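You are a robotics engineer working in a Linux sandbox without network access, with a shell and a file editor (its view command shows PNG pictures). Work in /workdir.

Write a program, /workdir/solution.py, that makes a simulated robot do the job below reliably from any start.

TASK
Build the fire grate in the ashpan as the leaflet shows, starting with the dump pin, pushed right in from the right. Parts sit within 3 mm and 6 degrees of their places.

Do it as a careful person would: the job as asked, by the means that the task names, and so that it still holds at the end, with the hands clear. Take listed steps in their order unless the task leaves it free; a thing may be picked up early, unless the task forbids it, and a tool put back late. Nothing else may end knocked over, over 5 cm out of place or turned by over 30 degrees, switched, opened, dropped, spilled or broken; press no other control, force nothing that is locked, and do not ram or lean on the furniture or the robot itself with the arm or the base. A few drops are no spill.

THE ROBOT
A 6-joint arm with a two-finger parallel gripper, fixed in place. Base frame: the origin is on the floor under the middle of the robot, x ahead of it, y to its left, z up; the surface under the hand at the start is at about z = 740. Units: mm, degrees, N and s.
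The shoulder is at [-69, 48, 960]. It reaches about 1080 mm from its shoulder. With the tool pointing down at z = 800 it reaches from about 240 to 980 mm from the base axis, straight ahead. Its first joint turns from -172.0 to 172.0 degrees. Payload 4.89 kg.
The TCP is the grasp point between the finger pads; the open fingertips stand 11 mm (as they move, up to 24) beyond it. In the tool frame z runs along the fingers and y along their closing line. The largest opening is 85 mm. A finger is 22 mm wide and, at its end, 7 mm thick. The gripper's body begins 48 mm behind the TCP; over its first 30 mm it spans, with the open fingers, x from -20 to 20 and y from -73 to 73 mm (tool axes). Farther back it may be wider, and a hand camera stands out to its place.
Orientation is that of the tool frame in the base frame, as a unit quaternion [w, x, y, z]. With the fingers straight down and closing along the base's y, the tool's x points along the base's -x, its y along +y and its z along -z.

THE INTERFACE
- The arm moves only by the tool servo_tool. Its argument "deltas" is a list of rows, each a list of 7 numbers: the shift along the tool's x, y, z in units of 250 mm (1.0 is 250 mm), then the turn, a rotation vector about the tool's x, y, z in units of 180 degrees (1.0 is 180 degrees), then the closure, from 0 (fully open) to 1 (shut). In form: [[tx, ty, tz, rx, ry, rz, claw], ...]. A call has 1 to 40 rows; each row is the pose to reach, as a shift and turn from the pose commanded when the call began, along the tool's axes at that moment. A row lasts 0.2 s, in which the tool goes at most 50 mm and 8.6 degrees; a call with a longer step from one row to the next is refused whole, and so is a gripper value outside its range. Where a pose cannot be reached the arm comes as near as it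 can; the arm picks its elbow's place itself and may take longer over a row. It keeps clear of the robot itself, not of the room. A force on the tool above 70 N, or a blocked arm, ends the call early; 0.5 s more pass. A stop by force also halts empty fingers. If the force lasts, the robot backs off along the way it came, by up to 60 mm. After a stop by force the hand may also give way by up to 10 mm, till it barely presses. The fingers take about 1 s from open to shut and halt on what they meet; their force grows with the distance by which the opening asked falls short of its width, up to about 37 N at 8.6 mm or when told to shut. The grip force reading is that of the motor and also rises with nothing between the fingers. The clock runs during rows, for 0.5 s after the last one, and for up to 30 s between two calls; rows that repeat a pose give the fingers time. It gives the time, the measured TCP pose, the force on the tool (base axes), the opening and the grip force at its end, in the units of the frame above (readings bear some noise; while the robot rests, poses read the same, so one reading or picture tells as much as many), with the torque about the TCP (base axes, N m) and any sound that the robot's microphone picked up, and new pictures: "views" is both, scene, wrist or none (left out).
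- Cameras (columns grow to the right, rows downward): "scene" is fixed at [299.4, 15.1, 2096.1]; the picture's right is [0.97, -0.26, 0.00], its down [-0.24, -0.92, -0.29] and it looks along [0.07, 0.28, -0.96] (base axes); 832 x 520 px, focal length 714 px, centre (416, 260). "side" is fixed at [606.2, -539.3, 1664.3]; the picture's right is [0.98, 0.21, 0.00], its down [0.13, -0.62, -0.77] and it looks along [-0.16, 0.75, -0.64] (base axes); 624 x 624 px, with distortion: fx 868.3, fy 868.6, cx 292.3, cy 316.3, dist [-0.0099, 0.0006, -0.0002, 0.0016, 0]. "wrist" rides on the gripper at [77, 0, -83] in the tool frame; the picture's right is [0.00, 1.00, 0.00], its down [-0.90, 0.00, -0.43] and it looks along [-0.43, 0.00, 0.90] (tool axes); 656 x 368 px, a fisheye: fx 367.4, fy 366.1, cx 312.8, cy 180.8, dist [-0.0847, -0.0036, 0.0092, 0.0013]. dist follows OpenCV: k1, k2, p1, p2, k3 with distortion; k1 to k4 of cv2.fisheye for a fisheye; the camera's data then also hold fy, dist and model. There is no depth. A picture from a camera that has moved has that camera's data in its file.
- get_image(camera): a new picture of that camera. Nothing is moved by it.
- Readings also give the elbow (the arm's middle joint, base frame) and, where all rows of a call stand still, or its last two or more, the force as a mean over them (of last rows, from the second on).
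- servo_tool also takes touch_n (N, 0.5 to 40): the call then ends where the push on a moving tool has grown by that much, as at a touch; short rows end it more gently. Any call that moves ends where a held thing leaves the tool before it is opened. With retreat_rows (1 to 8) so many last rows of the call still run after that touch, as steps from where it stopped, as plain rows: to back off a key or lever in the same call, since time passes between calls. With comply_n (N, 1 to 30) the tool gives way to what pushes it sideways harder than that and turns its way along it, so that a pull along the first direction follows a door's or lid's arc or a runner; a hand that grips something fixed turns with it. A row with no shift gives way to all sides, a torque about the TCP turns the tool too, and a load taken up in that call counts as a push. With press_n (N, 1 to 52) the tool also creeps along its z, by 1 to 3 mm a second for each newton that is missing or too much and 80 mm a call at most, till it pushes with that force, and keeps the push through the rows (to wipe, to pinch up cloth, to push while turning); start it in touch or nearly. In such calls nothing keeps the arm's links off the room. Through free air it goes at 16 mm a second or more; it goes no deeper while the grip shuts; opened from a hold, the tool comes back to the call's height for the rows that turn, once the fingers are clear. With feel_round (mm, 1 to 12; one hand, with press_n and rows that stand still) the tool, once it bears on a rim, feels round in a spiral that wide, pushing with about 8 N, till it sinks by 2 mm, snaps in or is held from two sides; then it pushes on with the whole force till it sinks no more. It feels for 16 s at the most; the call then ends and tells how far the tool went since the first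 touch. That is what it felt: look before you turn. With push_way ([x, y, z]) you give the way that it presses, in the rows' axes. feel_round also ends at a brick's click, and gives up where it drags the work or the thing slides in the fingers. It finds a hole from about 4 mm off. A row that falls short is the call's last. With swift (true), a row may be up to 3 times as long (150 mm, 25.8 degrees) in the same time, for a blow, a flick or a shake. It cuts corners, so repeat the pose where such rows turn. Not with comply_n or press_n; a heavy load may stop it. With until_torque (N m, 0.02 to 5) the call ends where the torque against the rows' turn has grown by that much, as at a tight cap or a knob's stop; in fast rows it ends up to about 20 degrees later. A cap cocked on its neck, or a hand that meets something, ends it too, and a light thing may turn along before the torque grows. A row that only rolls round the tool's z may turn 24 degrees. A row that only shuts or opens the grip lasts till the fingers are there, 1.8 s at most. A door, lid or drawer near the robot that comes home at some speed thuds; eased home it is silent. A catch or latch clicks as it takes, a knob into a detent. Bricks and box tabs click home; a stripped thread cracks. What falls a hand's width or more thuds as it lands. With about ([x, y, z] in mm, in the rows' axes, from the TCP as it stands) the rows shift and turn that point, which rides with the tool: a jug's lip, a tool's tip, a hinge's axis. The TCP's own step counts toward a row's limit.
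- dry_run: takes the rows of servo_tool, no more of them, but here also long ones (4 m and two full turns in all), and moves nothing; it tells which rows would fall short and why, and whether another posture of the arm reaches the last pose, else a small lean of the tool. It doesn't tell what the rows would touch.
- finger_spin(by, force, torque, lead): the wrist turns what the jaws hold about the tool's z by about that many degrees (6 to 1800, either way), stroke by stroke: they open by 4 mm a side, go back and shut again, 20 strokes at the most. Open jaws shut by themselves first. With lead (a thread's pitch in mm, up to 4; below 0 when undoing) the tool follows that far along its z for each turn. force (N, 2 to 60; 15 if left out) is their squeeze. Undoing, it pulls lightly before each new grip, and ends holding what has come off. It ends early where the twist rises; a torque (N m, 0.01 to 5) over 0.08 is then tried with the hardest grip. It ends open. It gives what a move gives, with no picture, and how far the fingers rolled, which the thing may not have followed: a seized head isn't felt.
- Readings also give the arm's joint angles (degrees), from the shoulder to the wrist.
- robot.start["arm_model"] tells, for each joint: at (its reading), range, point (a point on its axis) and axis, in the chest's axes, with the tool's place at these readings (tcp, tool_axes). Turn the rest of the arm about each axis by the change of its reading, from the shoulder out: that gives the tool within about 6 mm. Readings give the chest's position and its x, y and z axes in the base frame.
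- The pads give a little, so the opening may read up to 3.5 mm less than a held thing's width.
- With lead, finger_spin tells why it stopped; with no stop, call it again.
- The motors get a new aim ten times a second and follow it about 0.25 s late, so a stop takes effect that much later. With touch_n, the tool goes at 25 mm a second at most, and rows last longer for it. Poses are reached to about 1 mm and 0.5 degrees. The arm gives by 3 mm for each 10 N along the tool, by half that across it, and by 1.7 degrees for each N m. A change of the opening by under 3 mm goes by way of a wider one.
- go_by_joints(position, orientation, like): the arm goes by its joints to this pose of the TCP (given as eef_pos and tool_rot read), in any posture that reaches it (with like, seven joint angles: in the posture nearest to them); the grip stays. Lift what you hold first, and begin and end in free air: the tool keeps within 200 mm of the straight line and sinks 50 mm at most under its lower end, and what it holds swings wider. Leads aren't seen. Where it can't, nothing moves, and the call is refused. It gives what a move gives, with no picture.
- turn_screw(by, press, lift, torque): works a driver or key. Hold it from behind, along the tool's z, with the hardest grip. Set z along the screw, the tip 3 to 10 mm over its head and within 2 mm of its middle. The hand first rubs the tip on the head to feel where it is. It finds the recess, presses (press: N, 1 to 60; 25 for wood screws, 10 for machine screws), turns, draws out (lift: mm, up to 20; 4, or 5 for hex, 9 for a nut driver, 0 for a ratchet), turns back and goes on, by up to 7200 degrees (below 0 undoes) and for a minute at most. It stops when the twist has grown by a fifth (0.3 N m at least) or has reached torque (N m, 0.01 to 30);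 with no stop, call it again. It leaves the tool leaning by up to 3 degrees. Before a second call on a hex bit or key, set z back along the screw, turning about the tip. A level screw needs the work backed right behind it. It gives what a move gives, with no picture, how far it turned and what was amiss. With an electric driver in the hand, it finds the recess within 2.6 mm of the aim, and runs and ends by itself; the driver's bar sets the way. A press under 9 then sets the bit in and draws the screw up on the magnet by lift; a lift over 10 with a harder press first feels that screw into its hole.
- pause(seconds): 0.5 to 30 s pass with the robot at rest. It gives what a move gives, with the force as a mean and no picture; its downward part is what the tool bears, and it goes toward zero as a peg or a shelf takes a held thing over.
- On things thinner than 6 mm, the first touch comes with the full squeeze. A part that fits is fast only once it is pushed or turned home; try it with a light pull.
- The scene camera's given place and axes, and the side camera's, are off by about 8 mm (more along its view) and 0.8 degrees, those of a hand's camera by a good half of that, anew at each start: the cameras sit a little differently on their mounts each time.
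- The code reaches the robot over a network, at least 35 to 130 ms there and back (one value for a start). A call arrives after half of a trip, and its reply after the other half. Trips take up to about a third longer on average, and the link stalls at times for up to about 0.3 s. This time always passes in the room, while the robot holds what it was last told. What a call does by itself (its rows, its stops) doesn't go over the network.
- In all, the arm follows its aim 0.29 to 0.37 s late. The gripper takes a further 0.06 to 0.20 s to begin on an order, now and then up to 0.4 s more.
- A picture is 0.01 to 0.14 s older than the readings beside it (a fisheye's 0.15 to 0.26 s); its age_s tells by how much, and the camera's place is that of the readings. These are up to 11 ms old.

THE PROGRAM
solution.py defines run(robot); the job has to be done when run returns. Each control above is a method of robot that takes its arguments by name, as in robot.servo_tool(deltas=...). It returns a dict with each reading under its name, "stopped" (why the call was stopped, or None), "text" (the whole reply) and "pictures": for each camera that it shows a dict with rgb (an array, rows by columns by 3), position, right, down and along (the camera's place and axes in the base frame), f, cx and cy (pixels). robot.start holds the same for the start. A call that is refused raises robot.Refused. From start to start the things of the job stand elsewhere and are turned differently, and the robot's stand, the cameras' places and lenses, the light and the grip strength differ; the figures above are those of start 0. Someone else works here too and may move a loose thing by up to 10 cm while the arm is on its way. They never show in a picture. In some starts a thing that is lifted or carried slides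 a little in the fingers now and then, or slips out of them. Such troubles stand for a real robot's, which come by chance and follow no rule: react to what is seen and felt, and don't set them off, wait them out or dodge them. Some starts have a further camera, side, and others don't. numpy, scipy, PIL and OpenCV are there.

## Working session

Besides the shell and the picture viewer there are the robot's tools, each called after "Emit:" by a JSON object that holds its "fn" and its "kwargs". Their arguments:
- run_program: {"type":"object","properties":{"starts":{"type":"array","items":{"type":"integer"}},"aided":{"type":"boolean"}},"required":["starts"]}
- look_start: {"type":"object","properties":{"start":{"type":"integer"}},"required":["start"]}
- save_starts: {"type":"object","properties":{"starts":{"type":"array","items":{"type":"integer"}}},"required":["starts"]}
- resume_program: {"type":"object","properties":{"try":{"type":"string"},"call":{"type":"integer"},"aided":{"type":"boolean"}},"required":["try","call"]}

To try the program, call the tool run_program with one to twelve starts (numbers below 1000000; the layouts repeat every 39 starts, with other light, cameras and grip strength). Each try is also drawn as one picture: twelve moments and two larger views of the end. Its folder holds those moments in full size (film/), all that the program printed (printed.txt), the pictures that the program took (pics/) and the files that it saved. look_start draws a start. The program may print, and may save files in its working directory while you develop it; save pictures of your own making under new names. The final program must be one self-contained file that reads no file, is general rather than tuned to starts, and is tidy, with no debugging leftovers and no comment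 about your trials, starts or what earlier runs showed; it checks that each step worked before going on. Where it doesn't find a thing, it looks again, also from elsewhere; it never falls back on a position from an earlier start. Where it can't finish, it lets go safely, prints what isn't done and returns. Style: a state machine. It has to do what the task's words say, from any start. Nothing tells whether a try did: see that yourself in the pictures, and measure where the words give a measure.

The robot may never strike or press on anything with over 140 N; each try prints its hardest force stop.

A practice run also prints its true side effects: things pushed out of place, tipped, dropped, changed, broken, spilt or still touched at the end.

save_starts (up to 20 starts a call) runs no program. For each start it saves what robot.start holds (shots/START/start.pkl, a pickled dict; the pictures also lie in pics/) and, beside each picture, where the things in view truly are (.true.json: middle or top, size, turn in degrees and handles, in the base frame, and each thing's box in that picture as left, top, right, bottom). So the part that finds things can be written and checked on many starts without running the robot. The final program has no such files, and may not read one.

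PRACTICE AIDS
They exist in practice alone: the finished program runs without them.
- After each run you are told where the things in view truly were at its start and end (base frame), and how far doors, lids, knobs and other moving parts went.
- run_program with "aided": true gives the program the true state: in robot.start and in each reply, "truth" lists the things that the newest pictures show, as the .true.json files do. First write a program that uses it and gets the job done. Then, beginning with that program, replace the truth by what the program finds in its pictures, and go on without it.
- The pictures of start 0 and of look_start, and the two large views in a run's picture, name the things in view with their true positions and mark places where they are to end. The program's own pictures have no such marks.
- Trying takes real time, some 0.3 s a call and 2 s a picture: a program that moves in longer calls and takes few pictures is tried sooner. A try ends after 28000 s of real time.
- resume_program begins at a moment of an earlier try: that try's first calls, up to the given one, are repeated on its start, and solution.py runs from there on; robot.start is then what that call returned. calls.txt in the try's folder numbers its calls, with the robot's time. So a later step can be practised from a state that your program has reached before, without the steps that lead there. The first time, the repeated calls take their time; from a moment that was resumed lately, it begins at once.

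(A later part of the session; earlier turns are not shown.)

```bash
cd /workdir; cat src/a_geom.py src/b_kit.py
```

```text
"""Builds the fire grate in its ashpan, in the order of the leaflet.

The work is planned in the kit's frame: the origin lies on the table under the middle of the
ashpan, x points to its right, y to its back and z up. Units are mm, degrees and N.
"""
import itertools
from collections import Counter
from contextlib import suppress
from dataclasses import dataclass, field, replace
from enum import Enum, auto
from functools import cached_property, lru_cache

import cv2
import numpy as np
from scipy.spatial.transform import Rotation

# ---------------------------------------------------------------------------------- geometry

X, Y, Z = np.eye(3)


def turn(axis, degrees):
    return Rotation.from_rotvec(np.asarray(axis, float) * degrees, degrees=True).as_matrix()


def pose(position=(0, 0, 0), rotation=np.eye(3)):
    matrix = np.eye(4)
    matrix[:3, :3], matrix[:3, 3] = rotation, position
    return matrix


def inverse(matrix):
    return pose(-matrix[:3, :3].T @ matrix[:3, 3], matrix[:3, :3].T)


def apply(matrix, points):
    return np.asarray(points, float) @ matrix[:3, :3].T + matrix[:3, 3]


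def shifted(matrix, shift):
    return pose(shift) @ matrix


def twisted(matrix, twist):
    """The pose after a shift and a rotation vector, both along its own axes."""
    return matrix @ pose(twist[:3], Rotation.from_rotvec(twist[3:], degrees=True).as_matrix())


def twist_between(first, second):
    step = inverse(first) @ second
    return np.r_[step[:3, 3], Rotation.from_matrix(step[:3, :3]).as_rotvec(degrees=True)]


def length(vectors):
    return np.linalg.norm(vectors, axis=-1)


def unit(vectors):
    return vectors / np.maximum(length(vectors), 1e-9)[..., None]


def dot(first, second):
    return np.sum(first * second, axis=-1)


def heading(vector):
    return np.degrees(np.arctan2(vector[1], vector[0]))


def wrapped(degrees):
    return (degrees + 180.0) % 360.0 - 180.0


class Prism:
    """A polygon drawn out along one axis; its corners are given in the other two axes."""

    def __init__(self, corners, axis, low, high):
        corners = np.array(corners, float)
        following = np.roll(corners, -1, 0)
        if np.sum(corners[:, 0] * following[:, 1] - corners[:, 1] * following[:, 0]) < 0:
            corners = corners[::-1]
        self.corners, self.sides = corners, np.roll(corners, -1, 0) - corners
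        self.axis, self.plane = axis, [k for k in range(3) if k != axis]
        self.low = self.lift(corners.min(0), min(low, high))
        self.high = self.lift(corners.max(0), max(low, high))
        self.is_box = len(corners) == 4 and not self.sides.prod(1).any()

    def lift(self, flat, height):
        points = np.empty(np.shape(flat)[:-1] + (3,))
        points[..., self.plane], points[..., self.axis] = flat, height
        return points

    def encloses(self, flat):
        offset = flat[:, None] - self.corners
        spans = (offset[..., 1] < 0) != (offset[..., 1] < self.sides[:, 1])
        side = offset[..., 0] * self.sides[:, 1] - offset[..., 1] * self.sides[:, 0]
        return (spans & (side * self.sides[:, 1] < 0)).sum(1) % 2 == 1

    def distance(self, points):
        """Signed distance of points; beyond 15 mm it is that of the bounding box."""
        beyond = np.maximum(self.low - points, points - self.high)
        result = length(np.maximum(beyond, 0)) + np.minimum(beyond.max(1), 0)
        near = result < 15
        if not self.is_box and near.any():
            flat = points[near][:, self.plane]
            offset = flat[:, None] - self.corners
            share = np.clip(dot(offset, self.sides) / dot(self.sides, self.sides), 0, 1)
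            across = length(offset - share[..., None] * self.sides).min(1)
            both = np.c_[np.where(self.encloses(flat), -across, across), beyond[near, self.axis]]
            result[near] = length(np.maximum(both, 0)) + np.minimum(both.max(1), 0)
        return result

    def entry(self, origin, rays):
        """The multiple of each ray at which it enters the prism, or infinity."""
        first, second = (self.low - origin) / rays, (self.high - origin) / rays
        start = np.maximum(np.minimum(first, second).max(1), 0)
        end = np.maximum(first, second).min(1)
        result = np.where(start < end, start, np.inf)
        hit = start < end
        if not self.is_box and hit.any():
            start, end, flat = start[hit], end[hit], rays[hit][:, self.plane]
            offset = self.corners - origin[self.plane]
            cross = flat[:, :1] * self.sides[:, 1] - flat[:, 1:] * self.sides[:, 0] + 1e-12
            at = (offset[:, 0] * self.sides[:, 1] - offset[:, 1] * self.sides[:, 0]) / cross
            share = (offset[:, 0] * flat[:, 1:] - offset[:, 1] * flat[:, :1]) / cross
            valid = (share >= 0) & (share <= 1) & (at >= start[:, None]) & (at <= end[:, None])
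            inside = self.encloses(origin[self.plane] + flat * (start[:, None] + 1e-6))
            result[hit] = np.where(inside, start, np.where(valid, at, np.inf).min(1))
        return result

    def edges(self, step):
        """Rows of point, tangent and the normals of the two faces that meet there."""
        along = np.eye(3)[self.axis]
        low, high = self.low[self.axis], self.high[self.axis]
        tangents = self.lift(unit(self.sides), 0)
        normals = self.lift(unit(self.sides)[:, ::-1] * (1, -1), 0)
        rows = []
        for k, corner in enumerate(self.corners):
            for share in spread(length(self.sides[k]), step):
                flat = corner + share * self.sides[k]
                rows.append((self.lift(flat, low), tangents[k], normals[k], -along))
                rows.append((self.lift(flat, high), tangents[k], normals[k], along))
            for share in spread(high - low, step):
                point = self.lift(corner, low + share * (high - low))
                rows.append((point, along, normals[k - 1], normals[k]))
        return np.array(rows)

    def skin(self, step):
        """Points on the surface, no farther apart than about the step."""
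        low, high = self.low[self.axis], self.high[self.axis]
        rim = np.array([corner + share * side for corner, side in zip(self.corners, self.sides)
                        for share in np.arange(0, 1, step / max(length(side), step))])
        grid = lattice(self.low[self.plane], self.high[self.plane], step)
        caps = grid[self.encloses(grid)]
        heights = np.linspace(low, high, int(np.ceil((high - low) / step)) + 1)
        return np.vstack([self.lift(rim, height) for height in heights]
                         + [self.lift(caps, low), self.lift(caps, high)])


def spread(span, step):
    """Evenly spaced shares of a span, none if it is too short to be seen."""
    count = max(round(span / step), 1) if span > 2 else 0
    return (np.arange(count) + 0.5) / max(count, 1)


def lattice(low, high, step):
    axes = [a + (b - a) * spread(max(b - a, 3), step) for a, b in zip(low, high)]
    return np.stack(np.meshgrid(*axes), -1).reshape(-1, len(axes))


def box(xs, ys, zs):
    return Prism([(xs[0], ys[0]), (xs[1], ys[0]), (xs[1], ys[1]), (xs[0], ys[1])], 2, *zs)


def circle(centre, radius, count=16):
    angles = 2 * np.pi * np.arange(count) / count
    return np.c_[np.cos(angles), np.sin(angles)] * radius + centre


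def mirrored(half):
    return list(half) + [(-u, v) for u, v in reversed(half) if u]


class Shape:
    """A union of prisms; those after the first may have a trim colour, and holes add their rims."""

    def __init__(self, prisms, colour=None, trim=None, holes=(), step=4.0):
        self.prisms, self.colour, self.trim, self.holes, self.step = prisms, colour, trim, holes, step
        self.low = np.min([prism.low for prism in prisms], 0)
        self.high = np.max([prism.high for prism in prisms], 0)
        self.bounds, self.middle = box(*zip(self.low, self.high)), (self.low + self.high) / 2

    def distance(self, points):
        result = self.bounds.distance(points)
        near = result < 15
        if near.any():
            result[near] = np.min([prism.distance(points[near]) for prism in self.prisms], 0)
        return result

    def entry(self, origin, rays):
        rays = rays + 1e-9
        result = self.bounds.entry(origin, rays)
        hit = np.isfinite(result)
        if hit.any():
            result[hit] = np.min([prism.entry(origin, rays[hit]) for prism in self.prisms], 0)
        return result

    @cached_property
    def skin(self):
        return np.vstack([prism.skin(self.step) for prism in self.prisms])

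    @cached_property
    def cores(self):
        """Each colour of the shape, with some points well inside a piece of that colour."""
        cores = {}
        for colour, prism in zip([self.colour] + [self.trim] * bool(self.trim), self.prisms):
            points = lattice(prism.low, prism.high, 1.5)
            depth = prism.distance(points)
            points = points[depth < 0.6 * depth.min()]
            cores[colour] = points[np.linspace(0, len(points) - 1, 53).astype(int)]
        return cores

    @cached_property
    def edges(self):
        """Rows of point, tangent and two face normals, without the seams, and their colours."""
        rows = []
        for prism in self.prisms:
            edges = prism.edges(self.step)
            point, _, first, second = edges.transpose(1, 0, 2)
            a, b, c = (np.zeros(len(edges), bool) for _ in range(3))
            for other in self.prisms:
                if other is not prism:
                    a |= other.distance(point + 0.2 * (first - second)) < 0
                    b |= other.distance(point + 0.2 * (second - first)) < 0
                    c |= other.distance(point + 0.2 * (first + second)) < 0
            edges[a & c, 2] *= -1
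            edges[b & c, 3] *= -1
            rows.append(edges[~(a | b | c) | (c & (a != b))])
        for centre, normal, radius in self.holes:
            for u, v in circle((0, 0), 1, 12):
                outward = u * np.roll(normal, 1) + v * np.roll(normal, 2)
                rows.append([(centre + radius * outward, np.cross(normal, outward), normal, -outward)])
        colours = np.full(sum(map(len, rows)), self.trim or self.colour)
        colours[:len(rows[0])] = self.colour
        return np.vstack(rows), colours


@dataclass(eq=False)
class Body:
    """A shape at a pose."""
    shape: Shape
    pose: np.ndarray = field(default_factory=pose)

    def distance(self, points):
        return self.shape.distance(apply(inverse(self.pose), points))

    def entry(self, origin, rays):
        return self.shape.entry(apply(inverse(self.pose), origin), rays @ self.pose[:3, :3])

    @property
    def skin(self):
        return apply(self.pose, self.shape.skin)

    @property
    def middle(self):
        return apply(self.pose, self.shape.middle)


# ----------------------------------------------------------------------------------- the kit

# The tint of each colour is log(red / green) and log(blue / green), less those of the table.
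# Brown counts as red.
GREEN, WOOD, GREY, BRASS, RED = range(5)
TINTS = np.float32([(0, 0), (0.42, -0.16), (0.18, 0.15), (0.38, -0.45), (0.58, -0.15)])

RIM = 58.0
SLOT_Y = 45.0
HOLE = np.array([63.3, -SLOT_Y, 27.0])
NOTCH_X = np.arange(-42.0, 43.0, 12.0)
RACK_X, RACK_Y, RAIL_TOP = np.arange(-340.0, -129.0, 30.0), -35.0, 23.0


def notches(places, width, mouth, floor, top):
    """The corners of a top edge with chamfered notches, from right to left."""
    half = [(mouth / 2, top), (width / 2, top - 3), (width / 2, floor)]
    return [(place + u, v) for place in sorted(places, reverse=True) for u, v in mirrored(half)]


def ashpan_shape():
    side = ([(-77.5, 8), (77.5, 8), (77.5, RIM)] + notches([SLOT_Y], 6.7, 11, 30, RIM)
            + notches([-SLOT_Y], 6.7, 11, 18, RIM) + [(-77.5, RIM)])
    prisms = [box((-52, 52), (-71.5, 71.5), (8, 11)), box((-52, 52), (71.5, 77.5), (8, RIM)),
              box((-52, 52), (-77.5, -71.5), (8, 17)), box((-52, 52), (-77.5, -71.5), (41.5, RIM))]
    for k in (-1, 1):
        prisms += [Prism(side, 0, k * 52, k * 58),
                   box((k * 27.2, k * 52), (-77.5, -71.5), (17, 41.5)),
                   box((k * 58, k * 62), (-57, -33), (10.4, 56)),
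                   box((k * 58, k * 71), (38.2, 62), (11, 57.6)),
                   Prism(circle((k * 64, 50), 2.9, 12), 2, 57.6, 70),
                   box((k * 29, k * 42), (-84.6, -81.4), (8, 49.3)),
                   box((k * 35.6, k * 42), (-81.4, -77.5), (8, 49.3))]
    return Shape(prisms, GREY)


def wooden_shapes():
    rail = ([(-355, 6), (-115, 6), (-115, RAIL_TOP)] + notches(RACK_X, 8.4, 11, 16, RAIL_TOP)
            + [(-355, RAIL_TOP)])
    post = [(-117, 5), (-93, 5), (-93, 22)] + notches([-105], 8, 13, 15, 22) + [(-117, 22)]
    lugs = [box((x - 5, x + 5), (y + k * slot / 2, y + k * (slot / 2 + 5)), (5.8, 16))
            for x in (159, 211) for y, slot in ((30, 7), (75, 7), (120, 4)) for k in (-1, 1)]
    return [Shape([box((-76, 76), (-94, 86), (0, 7.8))], WOOD),
            Shape([box((-357, -113), (-95, 25), (0, 5.8)), Prism(rail, 1, -83, -77),
                   Prism(rail, 1, 7, 13)], WOOD),
            Shape([box((135, 235), (13, 137), (0, 5.8)), *lugs], WOOD),
            Shape([box((112, 228), (-119, -91), (0, 4.8)), Prism(post, 0, 119, 125),
                   Prism(post, 0, 215, 221)], WOOD)]


ASHPAN = Body(ashpan_shape())
BOARDS = [Body(shape) for shape in wooden_shapes()]
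LEAFLET = Body(Shape([Prism([(-103, 0), (103, 0), (103, 272), (60, 272)], 0, -216, 216)]), pose((0, 282, 0)))
TABLE = Body(Shape([box((-580, 900), (-408, 385), (-50, 0))]))
# The walls, and the larger things of the kit next to this one.
ROOM = Body(Shape([box((-900, -590), (-900, 900), (0, 900)), box((-900, 900), (395, 900), (0, 900)),
                   box((415, 900), (170, 395), (0, 280)), box((420, 900), (-110, 170), (0, 90))]))
FIXTURES = [ASHPAN, *BOARDS, LEAFLET, ROOM]

# Every part has its length along x and its thickness along y, and stands on z = 0.
BELLY = [(30, 0), (40, 6), (64.5, 6), (70, 11.5)]
FIRE_BAR = Shape([Prism(mirrored(BELLY + [(70, 28)]), 1, -3.5, 3.5)], GREY, step=3)
SIDE_BAR = Shape([Prism(mirrored(BELLY + [(70, 28), (61.5, 37)]), 1, -3.5, 3.5)], RED, step=3)
BEARER = Shape([Prism([(-57.4, 2), (-55.4, 0), (55.4, 0), (57.4, 2), (57.4, 26)]
                      + notches(NOTCH_X, 8.4, 11, 16, 26) + [(-57.4, 26)], 1, -3, 3)], GREY, step=3)
DAMPER = Shape([Prism(mirrored([(32.5, 0), (34.8, 2.5), (34.8, 47), (12, 47), (12, 66)]), 1, -1.5, 1.5),
                Prism(circle((0, 55), 7), 1, -12.5, -6.5), Prism(circle((0, 55), 3), 1, -6.5, -1.5)],
               RED, BRASS, step=3)
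ARCH = Shape([Prism(mirrored([(0, 39.2), (15, 38.3), (30, 35.3), (44, 30), (48.5, 26.6), (51.6, 22),
                              (51.6, 1.6), (71, 1.6), (71, 0), (50, 0), (50, 21.5), (47.3, 25.5),
                              (43.2, 28.6), (29.6, 33.8), (14.8, 36.7), (0, 37.6)]), 1, -17, 17)],
             GREY, holes=[((x, 0, 1.6), Z, 3.4) for x in (-64, 64)], step=3)
# The pin's origin is on its axis, where the shaft meets the head; its tip lies at x = -133.
PIN = Shape([Prism(circle((0, 0), 3, 12), 0, -133, 0), Prism(circle((0, 0), 8, 24), 0, 0, 18)],
            GREY, BRASS, step=2)


def fingertip(opening):
    """How far the fingertips stand beyond the TCP."""
    return float(np.interp(opening, (0, 17, 34, 50, 68, 85), (24, 24.1, 23.1, 20.8, 16.8, 11)))


@lru_cache(maxsize=None)
def hand_shape(opening, margin=0.0):
    """The gripper and its camera in the tool's frame; the first two prisms are the pads."""
    half, tip = opening / 2, fingertip(opening)
    pieces = [(11, half, half + 7.5, tip - 38, tip), (8, half + 7, half + 13, tip - 38, tip - 12),
              (20, half, half + 15, tip - 62, tip - 37), (15, half, half + 33, tip - 65, tip - 44),
              (20, 0, max(half + 33, 63), -105, tip - 62), (38, 0, 38, -150, -72), (50, 0, 50, -300, -150)]
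    prisms = [box((-x - margin, x + margin), (k * (inner - margin), k * (outer + margin)), (back, front + margin))
              for x, inner, outer, back, front in pieces for k in (-1, 1)]
    if not margin:
        prisms += [box((55, 102), (-22, 22), (-122, -68)), box((-68, -35), (-35, 35), (-160, -90))]
    return Shape(prisms, step=5)
```

```bash
cd /workdir; cat src/e_arm.py src/f_plan.py
```

```text
# ----------------------------------------------------------------------------------- the arm

MOUNT = pose((77, 0, -83), turn(Y, -25.52) @ turn(Z, 90))
OPENINGS, CLOSURES = (0, 12.1, 16.8, 25.4, 34.1, 42.5, 59.2, 85.2), (1, 0.85, 0.8, 0.7, 0.6, 0.5, 0.3, 0)


class Setback(Exception):
    """A step did not go as planned."""


def upright(azimuth):
    """The rotation of a tool that points down, with its camera on the side of the azimuth."""
    return turn(Z, azimuth) @ turn(X, 180)


class Arm:
    """The robot's arm, moved and read in the kit's frame."""

    def __init__(self, robot):
        self.robot, self.model = robot, robot.start["arm_model"]
        self.chest = pose(robot.start["chest position"], np.transpose(robot.start["chest axes"]))
        self.kit, self.mount, self.closure = pose(), MOUNT, 0.0
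        self.table_tint = None
        self.read(robot.start)
        self.command = self.reading

    def read(self, reply):
        rotation = Rotation.from_quat(np.roll(reply["tool_rot"], -1)).as_matrix()
        self.reading, self.joints = pose(reply["eef_pos"], rotation), np.array(reply["joint angles"])
        self.opening, self.text = reply["opening"], reply["text"]
        self.force = np.array(reply.get("mean force", reply["contact_force"])) @ self.kit[:3, :3]
        self.moment = 1000 * np.array(reply["moment"]) @ self.kit[:3, :3]
        return reply["stopped"]

    @property
    def tool(self):
        return inverse(self.kit) @ self.reading

    @property
    def aim(self):
        return inverse(self.kit) @ self.command

    def forward(self, joints):
        """The tool's pose, and a point and the axis of each joint, at these joint angles."""
        frame, points, axes = inverse(self.kit) @ self.chest, [], []
        turns = np.array(self.model["axis"]) * (joints - self.model["at"])[:, None]
        rotations = Rotation.from_rotvec(turns, degrees=True).as_matrix()
        for point, axis, rotation in zip(self.model["point"], self.model["axis"], rotations):
            points.append(apply(frame, point))
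            axes.append(frame[:3, :3] @ axis)
            frame = frame @ pose(point - rotation @ point, rotation)
        tool = frame @ pose(self.model["tcp"], np.transpose(self.model["tool_axes"]))
        return tool, np.array(points), np.array(axes)

    def solve(self, target, margin=5.0):
        """Joint angles for a pose in the present posture, or None if it is out of reach."""
        joints = self.joints.copy()
        for _ in range(40):
            tool, points, axes = self.forward(joints)
            gap = twist_between(tool, target)
            if length(gap) < 0.01:
                low, high = np.transpose(self.model["range"])
                inside = (joints > low + margin) & (joints < high - margin) | (low == high)
                return joints if inside.all() and (margin < 0 or joints[3] > 22) else None
            slopes = np.hstack([np.radians(np.cross(axes, tool[:3, 3] - points)) @ tool[:3, :3],
                                axes @ tool[:3, :3]])
            step = np.linalg.lstsq(slopes.T, gap, rcond=1e-6)[0]
            joints += step * min(1, 20 / max(abs(step[:-1]).max(), 1e-9))
            joints[-1] = wrapped(joints[-1])
        return None

    def effort(self, target, joints=None):
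        """How far the joints have to turn for a pose; infinite if the arm may not go there."""
        solution = self.solve(target)
        if solution is None or ROOM.distance(self.forward(solution)[1][4:6]).min() < 75:
            return np.inf
        return abs(solution - (self.joints if joints is None else joints)).max()

    def path(self, targets, step, swing=8.0):
        """Poses on straight lines by way of the targets, turned so that the wrist stays in range."""
        poses = []
        for start, end in zip([self.aim, *targets], targets):
            first, last = self.solve(start, -10), self.solve(end, -10)
            if first is None or last is None:
                raise Setback("a pose is out of reach")
            gap, change = end[:3, 3] - start[:3, 3], last - first
            turning = max(length(twist_between(start, end)[3:]), abs(change[-1] - change[0]) - 45)
            for count in itertools.count(int(max(length(gap) / step, turning / swing)) + 1):
                line = [pose(start[:3, 3] + share * gap, self.forward(first + share * change)[0][:3, :3])
                        for share in np.arange(1, count) / count] + [end]
                if all(length(twist_between(a, b)[3:]) < swing + 0.3 for a, b in zip([start, *line], line)):
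                    break
            poses += line
        return poses

    def rows(self, poses):
        """The poses as rows; a turn beyond 180 degrees keeps its direction."""
        twists = [np.zeros(6)]
        for target in poses:
            twist = twist_between(self.aim, target)
            if length(twist[3:] - twists[-1][3:]) > 180:
                twist[3:] -= 360 * unit(twist[3:])
            twists.append(twist)
        return [[*(twist / (250, 250, 250, 180, 180, 180)).tolist(), self.closure] for twist in twists[1:]]

    def reaches(self, *targets):
        """Whether the arm can go by way of the poses."""
        if any(self.effort(target) == np.inf for target in targets):
            return False
        poses = self.path(targets, 150, 30)
        return "every row is in reach" in self.robot.dry_run(deltas=self.rows(poses[:40]))["text"]

    def send(self, poses, **options):
        """Runs the poses as the rows of one call; tells whether something stopped it."""
        start, end = self.aim, poses[-1]
        stopped = self.read(self.robot.servo_tool(deltas=self.rows(poses), views="none", **options))
        if "out of reach" in self.text and length(twist_between(end, self.tool)) > 5:
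            self.command = self.reading
            raise Setback("the arm fell short")
        if stopped and options:
            along = unit(end[:3, 3] - start[:3, 3])
            end = shifted(start, along * dot(along, self.tool[:3, 3] - start[:3, 3]))
        self.command = self.reading if stopped and not options else self.kit @ end
        return bool(stopped)

    def move(self, *targets, step=45.0):
        """Goes through free air by way of the poses; what is left over corrects the next move."""
        poses = self.path(targets, step) + [targets[-1]]
        while poses:
            count = next((k for k, target in enumerate(poses[:40])
                          if length(twist_between(self.aim, target)[3:]) > 170), 40)
            if self.send(poses[:count]):
                raise Setback("the hand met something on its way")
            poses = poses[count:]
        self.command = twisted(self.command, 0.5 * twist_between(self.command, self.reading))

    @staticmethod
    def route(start, target, height):
        """The way up until the TCP is at the height, across, and down to the target."""
        low = [end for end in (start, target) if end[2, 3] < height - 1]
        return [shifted(end, Z * (height - end[2, 3])) for end in low] + [target]

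    def settle(self, target):
        """Goes to a pose nearby, as exactly as the servo's own steps allow."""
        for _ in range(5):
            gap = twist_between(target, self.tool)
            if length(gap[:2]) < 0.65 and abs(gap[2]) < 0.8 and abs(gap[3:]).max() < 0.36:
                return
            self.move(target, step=15)

    def feel(self, shift, force, step=3.0):
        """Goes by the shift until the push has grown by the force; tells whether it has."""
        count = min(int(np.ceil(length(shift) / step)), 39)
        return self.send([shifted(self.aim, shift * min(k / count, 1)) for k in range(1, count + 2)], touch_n=force)

    def aim_fingers(self, opening):
        self.closure = float(np.interp(opening, OPENINGS, CLOSURES))

    def set_fingers(self, opening):
        self.aim_fingers(opening)
        self.send([self.aim] * 2)

    def look(self):
        """A picture from the wrist; the tool's rotation is the mean of its two readings."""
        picture = self.robot.get_image(camera="wrist")["pictures"]["wrist"]
        view = View(picture, self.table_tint, self.opening)
        view.tool = twisted(self.reading, twist_between(self.reading, view.pose @ inverse(MOUNT))
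                            * (0, 0, 0, 0.5, 0.5, 0.5))
        view.place(inverse(self.kit) @ view.tool, self.mount)
        return view

    def viewpoint(self, eye, target, azimuth):
        """The tool's pose that aims the camera from the eye at the target."""
        camera = upright(azimuth) @ self.mount[:3, :3]
        swing = Rotation.align_vectors(np.subtract(target, eye), camera[:, 2])[0].as_matrix()
        return pose(eye, swing @ camera) @ inverse(self.mount)


# ---------------------------------------------------------------------------------- planning

HALF_TURN = pose(rotation=turn(Z, 180))
PIN_RUN = 141.0
# A part that lies flat is laid on the cradle's posts, its lower edge over their notches. There
# the fingers take it from the front, so far tilted and with their tips at this place.
CRADLE = np.array([170.0, -100.5, 22.0])
PINCH_TILT, PINCH_TIPS = 55.0, np.array([170.0, -105.5, 27.6])
PINCH_ROOM = Body(Shape([box((95, 245), (-135, -80), (0, 60)), box((140, 200), (-215, -100), (0, 100))]))
HEELS = {FIRE_BAR: 6.0, SIDE_BAR: 6.0, BEARER: 0.0}
# Where along its length, and how deep, the fingers may take each part that stands upright.
OFFSETS = {PIN: (14, -45, -60, -30, -80, -100), BEARER: range(-54, 55, 12), DAMPER: (0,), ARCH: (0,),
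           FIRE_BAR: range(-72, 73, 9), SIDE_BAR: range(-72, 73, 9)}
DEPTHS = {PIN: (14,), BEARER: (19, 13, 7), DAMPER: (14.5,), FIRE_BAR: (16, 7), SIDE_BAR: (16, 8), ARCH: (14,)}


@dataclass(eq=False)
class Seat:
    """The place of a part in the finished grate."""
    name: str
    shape: Shape
    pose: np.ndarray

    @property
    def poses(self):
        return [self.pose] + [self.pose @ HALF_TURN] * (self.shape not in (PIN, DAMPER))

    def holds(self, part):
        middle = pose(self.shape.middle)
        gaps = [twist_between(place @ middle, part.pose @ middle) for place in self.poses]
        return part.shape is self.shape and any(length(gap[:3]) < 2.7 and length(gap[3:]) < 5.5 for gap in gaps)

    def obstacles(self, parts):
        """Those of the parts that lie where this one, or the hand that brings it, has to go."""
        if self.shape is PIN:
            room = Body(Shape([box((-72, 80), (-49, -41), (22, 200)), box((62, 230), (-62, -28), (16, 200))]))
        else:
            room = Body(Shape([box(*zip(self.shape.low + 1, self.shape.high - 1))]), self.pose)
        return [part for part in parts if part.shape is not self.shape and room.distance(part.skin).min() < 0]


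SEATS = [Seat("the dump pin", PIN, pose(HOLE)),
         Seat("the front bearer", BEARER, pose((0, -SLOT_Y, 30))),
         Seat("the back bearer", BEARER, pose((0, SLOT_Y, 30))),
         Seat("the damper", DAMPER, pose((0, -79.4, 8))),
         *[Seat(f"the fire bar in notch {k + 1}", FIRE_BAR, pose((NOTCH_X[k], 0, 40), turn(Z, 90)))
           for k in (1, 3, 6, 2, 5, 4)],
         Seat("the left side bar", SIDE_BAR, pose((NOTCH_X[0], 0, 40), turn(Z, 90))),
         Seat("the right side bar", SIDE_BAR, pose((NOTCH_X[7], 0, 40), turn(Z, 90))),
         Seat("the fire arch", ARCH, pose((0, 50.1, 57.6)))]


@dataclass
class Transfer:
    """How a part is picked up, and where it is put."""
    part: Body
    pick: np.ndarray
    grip: np.ndarray
    width: float
    opening: float
    way_out: np.ndarray
    cost: float
    goal: np.ndarray = None
    drop: float = 0.0
    seat: Seat = None
    dragged: bool = False

    @property
    def approach(self):
        return self.pick @ pose(-45 * Z)

    @property
    def lever(self):
        """How far from its balance point the part is gripped."""
        return abs(apply(self.grip, fingertip(self.width) * Z)[0]) * (self.part.shape is not PIN)


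def upper_side(part):
    """That one of the part's axes, y or z with either sign, which points up."""
    return max((Z, -Z, Y, -Y), key=lambda side: part.pose[2, :3] @ side)


def unrolled(part):
    """The part; the round pin is first rolled so that its z points up."""
    if part.shape is PIN:
        along = part.pose[:3, 0]
        across = unit(np.cross(Z, along))
        part.pose = pose(part.pose[:3, 3], np.c_[along, across, np.cross(along, across)])
    return part


def hand_gap(tool, opening, bodies):
    """The least distance of the hand from the bodies; none if it would touch the table."""
    hand = Body(hand_shape(round(opening)), tool)
    points = hand.skin
    gaps = [hand.distance(body.skin).min() if body.shape.colour else body.distance(points).min()
            for body in bodies if not body.shape.colour or near([body], tool[:3, 3], 110)]
    return min(gaps + [np.inf]) if points[:, 2].min() > 0.5 else 0.0


def way_out(part, bodies):
    """The shift, if any, that the part needs before it can be lifted; None if it is shut in."""
    points, others = part.skin, near(bodies, part.middle, 200)
    limit = min(clearance(points, others), 0) - 1.5
    for slide in (0, 30, -30, 70, -70, 110, -110, 140, -140):
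        shift = part.pose[:3, 0] * slide + Z * bool(slide)
        steps = [shift * share for share in (0.2, 0.4, 0.6, 0.8)] + [shift + Z * z for z in (4, 10, 18, 28, 45)]
        if all(clearance(points + step, others) > limit for step in steps):
            return shift
    return None


def holds(part):
    """Ways to grip the part from its upper side: the tool's pose in its frame, a width, a cost."""
    shape, up = part.shape, upper_side(part)
    across, skin = np.cross(X, up), shape.skin
    for offset in OFFSETS[shape]:
        beneath = skin[abs(skin[:, 0] - offset) < 11]
        if not len(beneath) or np.ptp(beneath[:, 0]) < 7:
            continue
        top, bottom = (beneath @ up).max(), (beneath @ up).min()
        askew = 0.35 * abs(offset) * (shape is not PIN or offset < 0)
        pitches = (0, 14, -14, 28, -28) if askew < 4 else (0,)
        for depth, pitch in itertools.product(DEPTHS[shape] if up[2] else (top - bottom - 1.2, 4.0), pitches):
            depth = min(depth, top - bottom - 0.5)
            gripped = beneath[beneath @ up > top - depth] @ across
            width, height = np.ptp(gripped), top - depth + 11 * abs(np.sin(np.radians(pitch)))
            for side in (1, -1) if height < top - 3.9 else ():
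                tips = pose(offset * X + (gripped.min() + width / 2) * across + height * up,
                            np.c_[side * X, side * across, -up] @ turn(Y, pitch))
                cost = askew + 0.6 * abs(pitch) + 2 * max(16 - top + height, 0) + 2 * (side * offset > 0)
                yield tips @ pose(-fingertip(width) * Z), width, cost


def picks(part, bodies, missed):
    """Ways to pick the part up, the cheapest first; places where a grip has missed cost more."""
    shift, waiting = way_out(part, bodies), []
    for grip, width, cost in sorted(holds(part), key=lambda hold: hold[2]) if shift is not None else []:
        pick = part.pose @ grip
        again = 40 * sum(length(pick[:3, 3] - place) < 10 for place in missed)
        for spare, penalty in ((14, 0), (8, 8), (4, 25)):
            gap = min(hand_gap(pick @ pose(-back * Z), width + spare, bodies) for back in (0, 20))
            if gap > 0.3:
                total = cost + again + penalty + 10 * max(2.5 - gap, 0)
                waiting.append(Transfer(part, pick, grip, width, width + spare, shift, total))
            if gap > 2.5:
                break
        waiting.sort(key=lambda transfer: transfer.cost)
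        while waiting and waiting[0].cost <= cost:
            yield waiting.pop(0)
    yield from waiting


def pinches(part, bodies):
    """Ways to grip a part that lies on the cradle by its top edge, so that it turns up."""
    width, heel = part.shape.high[1] - part.shape.low[1], HEELS[part.shape]
    opening = 17 + part.shape.high[2] - heel
    for side in (1, -1):
        tips = pose(PINCH_TIPS + X * (part.middle[0] - CRADLE[0]), turn(X, PINCH_TILT) @ upright(90 - 90 * side))
        pick, side = tips @ pose(-fingertip(width) * Z), side * np.sign(part.pose[0, 0])
        grip = pose((heel + 8 + fingertip(width)) * Z, upright(90 - 90 * side))
        if min(hand_gap(pick @ pose(-back * Z), opening, bodies) for back in (0, 20, 45)) > 0.3:
            yield Transfer(part, pick, grip, width, opening, np.zeros(3), 0)


def on_cradle(part):
    """Whether the part lies as it should for a pinch."""
    heel = apply(part.pose, HEELS.get(part.shape, 99) * Z) - CRADLE
    return (abs(heel) < (12, 5, 9)).all() and abs(part.pose[0, 0]) > 0.995 and part.pose[1, 2] < -0.7


def seatings(transfer, seat, bodies):
    """The transfer, ending in the seat; between two bars, a bar is let go just above its place."""
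    depth = transfer.part.shape.high[2] - Body(hand_shape(round(transfer.width)), transfer.grip).skin[:, 2].min()
    drops = (0, depth + 0.5) if seat.shape is FIRE_BAR and depth < 8 else (0,)
    for goal in seat.poses:
        for drop in drops:
            tool = shifted(goal, drop * Z + 4 * X * (seat.shape is PIN)) @ transfer.grip
            if hand_gap(tool, transfer.width + 5, bodies) > 0.3:
                yield replace(transfer, goal=goal, drop=drop, seat=seat)
                break


def cradlings(transfer, bodies):
    """The transfer, ending flat on the cradle's posts with the part's top edge to the front."""
    shape, side = transfer.part.shape, upper_side(transfer.part)[1]
    rotation = np.c_[side * X, side * Z, -Y]
    goal = pose(CRADLE - rotation @ (0, -side * shape.high[1], HEELS[shape]), rotation)
    if hand_gap(goal @ transfer.grip, transfer.width + 10, bodies) > 0.3 and clearance(apply(goal, shape.skin), bodies) > -1:
        yield replace(transfer, goal=goal)


def draggings(transfer, bodies):
    """The transfer, ending on the table a short straight way off, with no lift and no turn."""
    part, points = transfer.part, transfer.part.skin
    others = near(bodies, part.middle, 300)
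    limit = min(clearance(points, others), 0) - 1.5
    shifts = itertools.product((0, 30, -30, 70, -70, 110, -110, 170, -170), (0, 30, -30, 45, -45))
    for along, across in sorted(shifts, key=length):
        shift = turn(Z, heading(part.pose[:, 0])) @ (along, across, 1.5)
        down = shift - Z * (1.5 + points[:, 2].min())
        if (min(body.distance(points + down).min() for body in others) > 14
                and all(clearance(points + share * shift, others) > limit
                        and hand_gap(shifted(transfer.pick, share * shift), transfer.opening, others) > 0.3
                        for share in (0.2, 0.4, 0.6, 0.8, 1))):
            yield replace(transfer, way_out=shift, goal=shifted(part.pose, down), dragged=True)


def parkings(transfer, bodies):
    """The transfer, ending on a free piece of the table with the same side up as in the hand."""
    shape, up = transfer.part.shape, max((Z, -Z, Y, -Y), key=lambda side: -transfer.grip[:3, 2] @ side)
    level = np.array([X, np.cross(up, X), up])
    spots = sorted(lattice((-440, -350), (320, -170), 40), key=lambda spot: length(spot - transfer.part.middle[:2]))
    count = 0
    for spot, yaw in itertools.product(spots, (0, 45, -45) if shape is PIN else (0, 90, 180, 270)):
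        points = (shape.skin - shape.middle) @ (turn(Z, yaw) @ level).T
        place = np.r_[spot, -points[:, 2].min()]
        if count < 16 and min(body.distance(points[::5] + place).min() for body in bodies + [PINCH_ROOM]) > 32:
            count += 1
            yield replace(transfer, goal=pose(place, turn(Z, yaw) @ level) @ pose(-shape.middle))


def transfers(part, seat, bodies, missed):
    """All ways to bring the part nearer to the seat, or out of the way if there is none; best first."""
    if on_cradle(part):
        for transfer in pinches(part, bodies):
            yield from parkings(transfer, bodies)
    options, spare_options = itertools.tee(picks(part, bodies, missed))
    for transfer in options if seat else []:
        if upper_side(part)[2] > 0 and transfer.lever < 46:
            yield from seatings(transfer, seat, bodies) if part.shape is not PIN or transfer.width > 10 else []
        elif upper_side(part)[1] and transfer.lever < 30 and part.shape in HEELS:
            yield from (replace(ending, cost=ending.cost + 60) for ending in cradlings(transfer, bodies))
    for transfer in spare_options if part.shape is not DAMPER else []:
        endings = itertools.chain(draggings(transfer, bodies) if transfer.lever > 46 else [], parkings(transfer, bodies))
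        yield from (replace(ending, cost=ending.cost + 100 + 10 * (not ending.dragged)) for ending in endings)
```

```bash
cd /workdir; cat src/g_job.py
```

```text
# ----------------------------------------------------------------------------------- the job

TABLE_HEIGHT = 740.0
# Views of the whole work: where the camera is, what it looks at, and its side of the hand.
OVERVIEW = (-50, -200, 430), (-50, -40, 0), 270
SURVEY = [((-130, 110, 230), (0, 10, 30), 140), ((-260, 110, 320), (-210, 60, 0), 180),
          ((-450, 90, 320), (-420, 40, 0), 180), ((-470, -150, 320), (-440, -110, 0), 180),
          ((-310, -160, 320), (-250, -120, 0), 180), ((-150, -100, 200), (0, -20, 30), 250),
          ((-130, -260, 320), (-130, -190, 0), 270), ((0, -60, 230), (0, 0, 30), 270),
          ((130, -260, 320), (130, -190, 0), 270), ((330, -130, 320), (270, -100, 0), 0),
          ((290, 90, 320), (240, 50, 0), 0), ((130, 110, 230), (0, 10, 30), 40)]
# How high above its seat each part is still clear of it, and how high it has just entered it.
ENTRIES = {BEARER: (32, 23), DAMPER: (53, 37), FIRE_BAR: (18, 5), SIDE_BAR: (18, 5), ARCH: (17, 8)}
SETBACKS, TRANSFERS = 16, 45


class State(Enum):
    FIND_KIT = auto()
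    SURVEY = auto()
    CHOOSE = auto()
    LOCATE = auto()
    GRASP = auto()
    CARRY = auto()
    INSERT = auto()
    SET_DOWN = auto()
    CHECK = auto()
    VERIFY = auto()
    RECOVER = auto()
    FINISH = auto()
    DONE = auto()


class Job:
    """The state machine; each state is a method of the same name that gives the next state."""

    def __init__(self, robot):
        self.robot, self.arm = robot, Arm(robot)
        self.calibrated, self.setbacks, self.surveys, self.transfers = False, 0, 0, 0
        self.loose, self.seated, self.missed, self.tried = [], {}, [], set()
        self.part = self.seat = self.transfer = None
        self.grip, self.parking = None, False

    def run(self):
        state = State.FIND_KIT
        while state is not State.DONE:
            try:
                state = getattr(self, state.name.lower())()
            except (Setback, self.robot.Refused) as trouble:
                self.setbacks += 1
                print(f"{state.name}: {trouble}")
                state = State.RECOVER if self.setbacks < SETBACKS else State.FINISH

    # What is known of the table.

    def others(self, part=None):
        return FIXTURES + [body for body in self.loose + list(self.seated.values()) if body is not part]

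    def safe_height(self, tool):
        """The TCP's height at which the hand, and what it holds, passes over everything."""
        top = max([70] + [body.skin[:, 2].max() for body in self.others(self.part) if body.shape.colour])
        lowest = Body(hand_shape(round(self.arm.opening)), tool).skin[:, 2].min()
        if self.grip is not None:
            lowest = min(lowest, Body(self.part.shape, tool @ inverse(self.grip)).skin[:, 2].min())
        return top + 12 + tool[2, 3] - lowest

    def way_to(self, target):
        return self.arm.route(self.arm.aim, target, max(self.safe_height(self.arm.aim), self.safe_height(target)))

    def travel(self, target):
        self.arm.move(*self.way_to(target))

    def observe(self, eye, target, azimuths):
        """A view from the eye, or from as near to it as the arm can go."""
        base = apply(inverse(self.arm.kit), self.arm.chest[:3, 3])
        for pull, swing in itertools.product(range(0, 200, 30), (0, 20, -20)):
            place = eye + pull * unit((base - eye) * (1, 1, 0))
            goals = [self.arm.viewpoint(place, target, azimuth + swing) for azimuth in azimuths]
            for goal in sorted(goals, key=self.arm.effort):
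                if hand_gap(goal, 85, [LEAFLET, ROOM]) > 20 and self.arm.reaches(*self.way_to(goal)):
                    self.arm.aim_fingers(85)
                    self.travel(goal)
                    return [self.arm.look()]
        return []

    def inspect(self, part, starts=((0, 0),), slack=(5, 4, 3, 4, 3, 3), reaches=(9, 6, 4, 2.5, 1.5)):
        """Looks at the part from both sides; gives it as it is seen, and how well it fits."""
        azimuth = heading(part.pose[:, 0])
        sides = [part.middle + 205 * Z + k * turn(Z, azimuth) @ (0, 75, 0) for k in (-1, 1)]
        views = []
        for eye in sorted(sides, key=lambda eye: length(eye - self.arm.aim[:3, 3])):
            views += self.observe(np.minimum(eye, (900, 170, 900)), part.middle, (azimuth, azimuth + 180))
        middle = pose(part.shape.middle)
        guesses = [Body(part.shape, part.pose @ middle @ pose(slide * X, turn(X, roll)) @ inverse(middle))
                   for slide, roll in starts]
        merits = [examine(guess, views, self.others(part), slack, reaches) for guess in guesses]
        return unrolled(guesses[int(np.argmax(merits))]), max(merits)

    def plan(self, part, seat, check=True):
        """The best transfer of the part that the arm can do, or None."""
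        best = None
        for transfer in transfers(part, seat, self.others(part), self.missed):
            if best and transfer.cost > best[1].cost + 3:
                break
            place = transfer.goal @ transfer.grip
            ends = [*self.way_to(transfer.approach), transfer.pick,
                    *self.arm.route(shifted(transfer.pick, transfer.way_out), place, 130 * (not transfer.dragged))]
            joints = self.arm.solve(transfer.pick)
            effort = self.arm.effort(transfer.pick) + 2 * self.arm.effort(place, joints) + 10 * transfer.cost
            if effort < (best[0] if best else np.inf) and (not check or self.arm.reaches(*ends)):
                best = effort, transfer

    # The states.

    def find_kit(self):
        """Finds the kit with the fixed cameras, then more closely with the wrist's."""
        for swing in (0, 25, -50, 75):
            if swing:
                turned = pose(rotation=turn(Z, swing)) @ self.arm.aim
                self.arm.move(shifted(turned, Z * max(1100 - turned[2, 3], 0)))
            for camera in self.robot.start["pictures"]:
                view = View(self.robot.get_image(camera=camera)["pictures"][camera])
                kit, score = find_kit(view, TABLE_HEIGHT * Z, 1300, 7, np.arange(-180, 180, 4))
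                if score > 0.5:
                    self.arm.kit = kit
                    return State.SURVEY
        print("The kit was not found.")
        return State.FINISH

    def calibrate(self, views):
        kit, mount, merit = calibrate(views, self.arm.kit, MOUNT, (20, 12, 7, 4, 2.5, 1.5, 1.5))
        if merit < 0.45:
            raise Setback("the ashpan and the boards do not fit the pictures")
        self.arm.kit, self.arm.mount, self.calibrated = kit, mount, True

    def survey(self):
        """Looks over the whole table and finds all parts, loose or seated."""
        self.surveys += 1
        views = self.observe(*OVERVIEW[:2], OVERVIEW[2:])
        if views and not self.calibrated:
            self.arm.table_tint = views[0].table_tint
            step, score = find_kit(views[0], np.zeros(3), 420, 3, np.arange(-6, 7, 1.5))
            self.arm.kit = self.arm.kit @ step if score > 0.45 else self.arm.kit
        nudge = turn(Z, 137 * self.surveys) @ (25, 0, 0) * (self.surveys > 1)
        for eye, target, azimuth in SURVEY:
            views += self.observe(eye + nudge, target, [azimuth])
        if not self.calibrated:
            self.calibrate(views)
        place, score = find_leaflet(views)
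        LEAFLET.pose = place if score > 0.6 else LEAFLET.pose
        empty = [seat for seat in SEATS if seat not in self.seated]
        guesses = [Body(seat.shape, seat.pose) for seat in empty if seat in self.tried] + self.loose + stored_parts()
        parts = find_parts(views, [seat.shape for seat in empty], guesses, FIXTURES + list(self.seated.values()))
        self.loose = [unrolled(part) for part in parts]
        for seat, part in itertools.product(empty, parts):
            if seat.holds(part):
                self.settle_in(seat, part)
        return State.CHOOSE

    def settle_in(self, seat, part):
        self.loose.remove(part)
        self.seated[seat] = Body(seat.shape, seat.pose)

    def choose(self):
        """Takes the next step of the leaflet, but first clears away what lies in its way."""
        seat = next((seat for seat in SEATS if seat not in self.seated), None)
        if seat is None:
            return State.VERIFY
        self.transfers += 1
        if self.transfers > TRANSFERS:
            return State.FINISH
        parts = [part for part in self.loose if part.shape is seat.shape]
        if not parts:
            raise Setback(f"no part was found for {seat.name}")
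        obstacles = seat.obstacles(self.loose)
        if not obstacles and not any(upper_side(part)[2] > 0 for part in parts):
            parts = [min(parts, key=lambda part: length(part.middle - CRADLE))]
            obstacles = [part for part in self.loose if part not in parts and PINCH_ROOM.distance(part.skin).min() < 0]
        self.seat = None if obstacles else seat
        options = [self.plan(part, self.seat, check=False) for part in obstacles or parts]
        if not any(options):
            raise Setback(f"no part can be gripped for {seat.name}")
        self.part = min(filter(None, options), key=lambda transfer: transfer.cost).part
        return State.LOCATE

    def locate(self):
        seen, merit = self.inspect(self.part, starts=[(0, 0), (-8, 0), (8, 0), (0, 16), (0, -16)])
        if merit < 0.5:
            raise Setback("the part is no longer where it was")
        self.part.pose = seen.pose
        self.transfer = self.plan(self.part, self.seat)
        if not self.transfer:
            raise Setback("the part cannot be gripped")
        return State.GRASP

    def grasp(self):
        arm, transfer = self.arm, self.transfer
        self.missed.append(transfer.pick[:3, 3])
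        arm.aim_fingers(transfer.opening)
        self.travel(transfer.approach)
        arm.settle(transfer.approach)
        if arm.feel(transfer.pick[:3, 3] - arm.aim[:3, 3], 6) and length(arm.tool[:3, 3] - transfer.pick[:3, 3]) > 2:
            raise Setback("the fingers met something")
        arm.settle(transfer.pick)
        error = twist_between(transfer.pick, arm.tool)
        arm.set_fingers(0)
        self.feel_grip()
        for shift in (transfer.way_out, 25 * Z * (not transfer.dragged)):
            if shift.any() and arm.feel(shift, 15):
                raise Setback("the part is caught, or has slipped")
        self.grip = twisted(transfer.grip, error * (1, 0, 1, 0, 1, 0))
        self.missed.pop()
        return State.SET_DOWN if transfer.dragged else State.CARRY

    def carry(self):
        """Brings the part over its goal."""
        transfer = self.transfer
        tool = shifted(transfer.goal, PIN_RUN * X * (transfer.seat is SEATS[0])) @ self.grip
        self.travel(shifted(tool, Z * (self.safe_height(tool) - tool[2, 3])))
        self.feel_grip()
        return State.INSERT if transfer.seat else State.SET_DOWN

    def feel_grip(self):
        if not -4 < self.arm.opening - self.transfer.width < 2:
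            raise Setback("the fingers do not hold the part")

    def held_pose(self):
        return self.arm.tool @ inverse(self.grip)

    def insert(self):
        transfer = self.transfer
        self.tried.add(transfer.seat)
        if transfer.part.shape is PIN:
            self.thread_pin()
        else:
            self.lower_into_seat()
        self.part.pose = transfer.goal
        return State.CHECK

    def lower_into_seat(self):
        """Lowers the part; where it is held up, it is lifted and tried a little to one side."""
        arm, transfer = self.arm, self.transfer
        clear, engaged = ENTRIES[self.part.shape]
        offsets = [(0, 0), (0, 1.2), (0, -1.2), (1.6, 0), (-1.6, 0), (0, 2.4), (0, -2.4)]
        for _ in range(7):
            along, across = offsets.pop(0)
            above = shifted(transfer.goal @ pose((along, across, 0)), clear * Z) @ self.grip
            arm.move(above, step=20)
            arm.settle(above)
            force, moment = arm.force, arm.moment
            blocked = arm.feel(-Z * (clear - max(engaged, transfer.drop)), 12)
            end = self.caught_end(arm.force - force, arm.moment - moment)
            if end:
                offsets.insert(0, (along - 1.4 * end, across))
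            elif not blocked and not transfer.drop:
                arm.feel(-Z * (engaged + 1.5), 12)
            self.feel_grip()
            height = self.held_pose()[2, 3] - transfer.goal[2, 3]
            if height < transfer.drop + 2 and not end:
                return self.let_go()
            arm.move(shifted(arm.aim, Z * (clear - height)), step=15)
        raise Setback("the part does not go into its seat")

    def caught_end(self, push, moment):
        """The end of the held part, 1 or -1, that alone bears a push from below; else 0."""
        held = self.held_pose()
        moment = (moment + np.cross(self.arm.tool[:3, 3] - held[:3, 3], push)) @ held[:3, 1]
        alone = push[2] > 2.5 and abs(moment) > 25 * push[2] and abs(push @ held[:3, 1]) < 0.5 * push[2]
        return -np.sign(moment) * alone

    def thread_pin(self):
        arm = self.arm
        for side, up in ((0, 0), (0, 1.5), (0, -1.5), (1.5, 0), (-1.5, 0), (0, 3), (0, -3)):
            before = pose(HOLE + (PIN_RUN - 3, side, up)) @ self.grip
            arm.move(before, step=20)
            arm.settle(before)
            if not arm.feel(-22 * X, 6):
                break
            arm.move(shifted(arm.aim, 8 * X), step=15)
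        else:
            raise Setback("the pin does not find the first hole")
        arm.feel(X * (HOLE[0] + 4 - self.held_pose()[0, 3]), 10)
        if self.held_pose()[0, 3] > HOLE[0] + 7:
            raise Setback("the pin does not find the second hole")
        self.let_go()
        self.push_pin()

    def push_pin(self):
        """Pushes the pin's head home with the shut fingers."""
        arm = self.arm
        behind = pose(HOLE + (18 + 11 + 16, 0, fingertip(0) - 6), upright(180))
        arm.aim_fingers(0)
        self.travel(behind)
        arm.feel(-19 * X, 10)
        arm.move(shifted(arm.aim, 8 * X), shifted(arm.aim, 8 * X + 50 * Z), step=20)

    def set_down(self):
        arm, transfer = self.arm, self.transfer
        above = shifted(transfer.goal, 10 * Z) @ self.grip
        arm.move(above, step=25)
        arm.settle(above)
        arm.feel(-16 * Z, 6)
        self.feel_grip()
        self.let_go()
        self.part.pose = transfer.goal
        return State.CHECK

    def let_go(self):
        """Takes the push off, opens a little and draws the fingers back."""
        arm = self.arm
        arm.set_fingers(self.transfer.width + 6)
        self.grip, self.parking = None, False
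        arm.move(arm.aim @ pose(-30 * Z), step=15)

    def check(self):
        """Looks whether the part has stayed where it was put."""
        seat = self.transfer.seat
        if not seat:
            self.part.pose = self.transfer.goal
            return State.CHOOSE
        seen, merit = self.inspect(self.part, slack=(2,) * 6, reaches=(4, 2.5, 1.5))
        if merit < LIKELY or not seat.holds(seen):
            raise Setback(f"{seat.name} is not in its place")
        self.settle_in(seat, self.part)
        return State.CHOOSE

    def verify(self):
        """Looks over the finished grate once more; the bars show that the bearers are in place."""
        views = []
        for eye, target, azimuth in SURVEY:
            views += self.observe(eye, target, [azimuth]) if target[2] else []
        self.merits = []
        for seat, part in list(self.seated.items()):
            seen = Body(part.shape, part.pose)
            merit = examine(seen, views, self.others(part), (2,) * 6, (4, 2.5, 1.5))
            self.merits.append(merit)
            if part.shape is not BEARER and (merit < 0.3 or not seat.holds(unrolled(seen))):
                del self.seated[seat]
        if len(self.seated) < len(SEATS):
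            raise Setback("a part has left its place")
        return State.FINISH

    def recover(self):
        """Backs away; a part still in the fingers is put down on the table. Then it looks anew."""
        arm = self.arm
        if self.grip is not None and arm.opening > self.transfer.width - 4 and not self.parking:
            self.parking, held = True, Body(self.part.shape, self.held_pose())
            arm.feel(X * max(HOLE[0] + PIN_RUN - held.pose[0, 3], 0) if held.shape is PIN else 30 * Z, 20)
            for self.transfer in parkings(replace(self.transfer, seat=None), self.others(self.part)):
                if arm.reaches(self.transfer.goal @ self.grip):
                    return State.CARRY
        self.withdraw()
        return State.SURVEY

    def withdraw(self):
        arm = self.arm
        arm.set_fingers(min(arm.opening + 8, 85))
        self.grip, self.parking = None, False
        with suppress(Setback):
            arm.move(arm.aim @ pose(-30 * Z), step=15)
            arm.move(shifted(arm.aim, Z * max(self.safe_height(arm.aim) - arm.aim[2, 3], 10)))

    def finish(self):
        with suppress(Setback, self.robot.Refused):
            self.withdraw()
        for seat in SEATS:
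            if seat not in self.seated:
                print(f"Not done: {seat.name} is not in its place.")
        return State.DONE


def run(robot):
    Job(robot).run()
```

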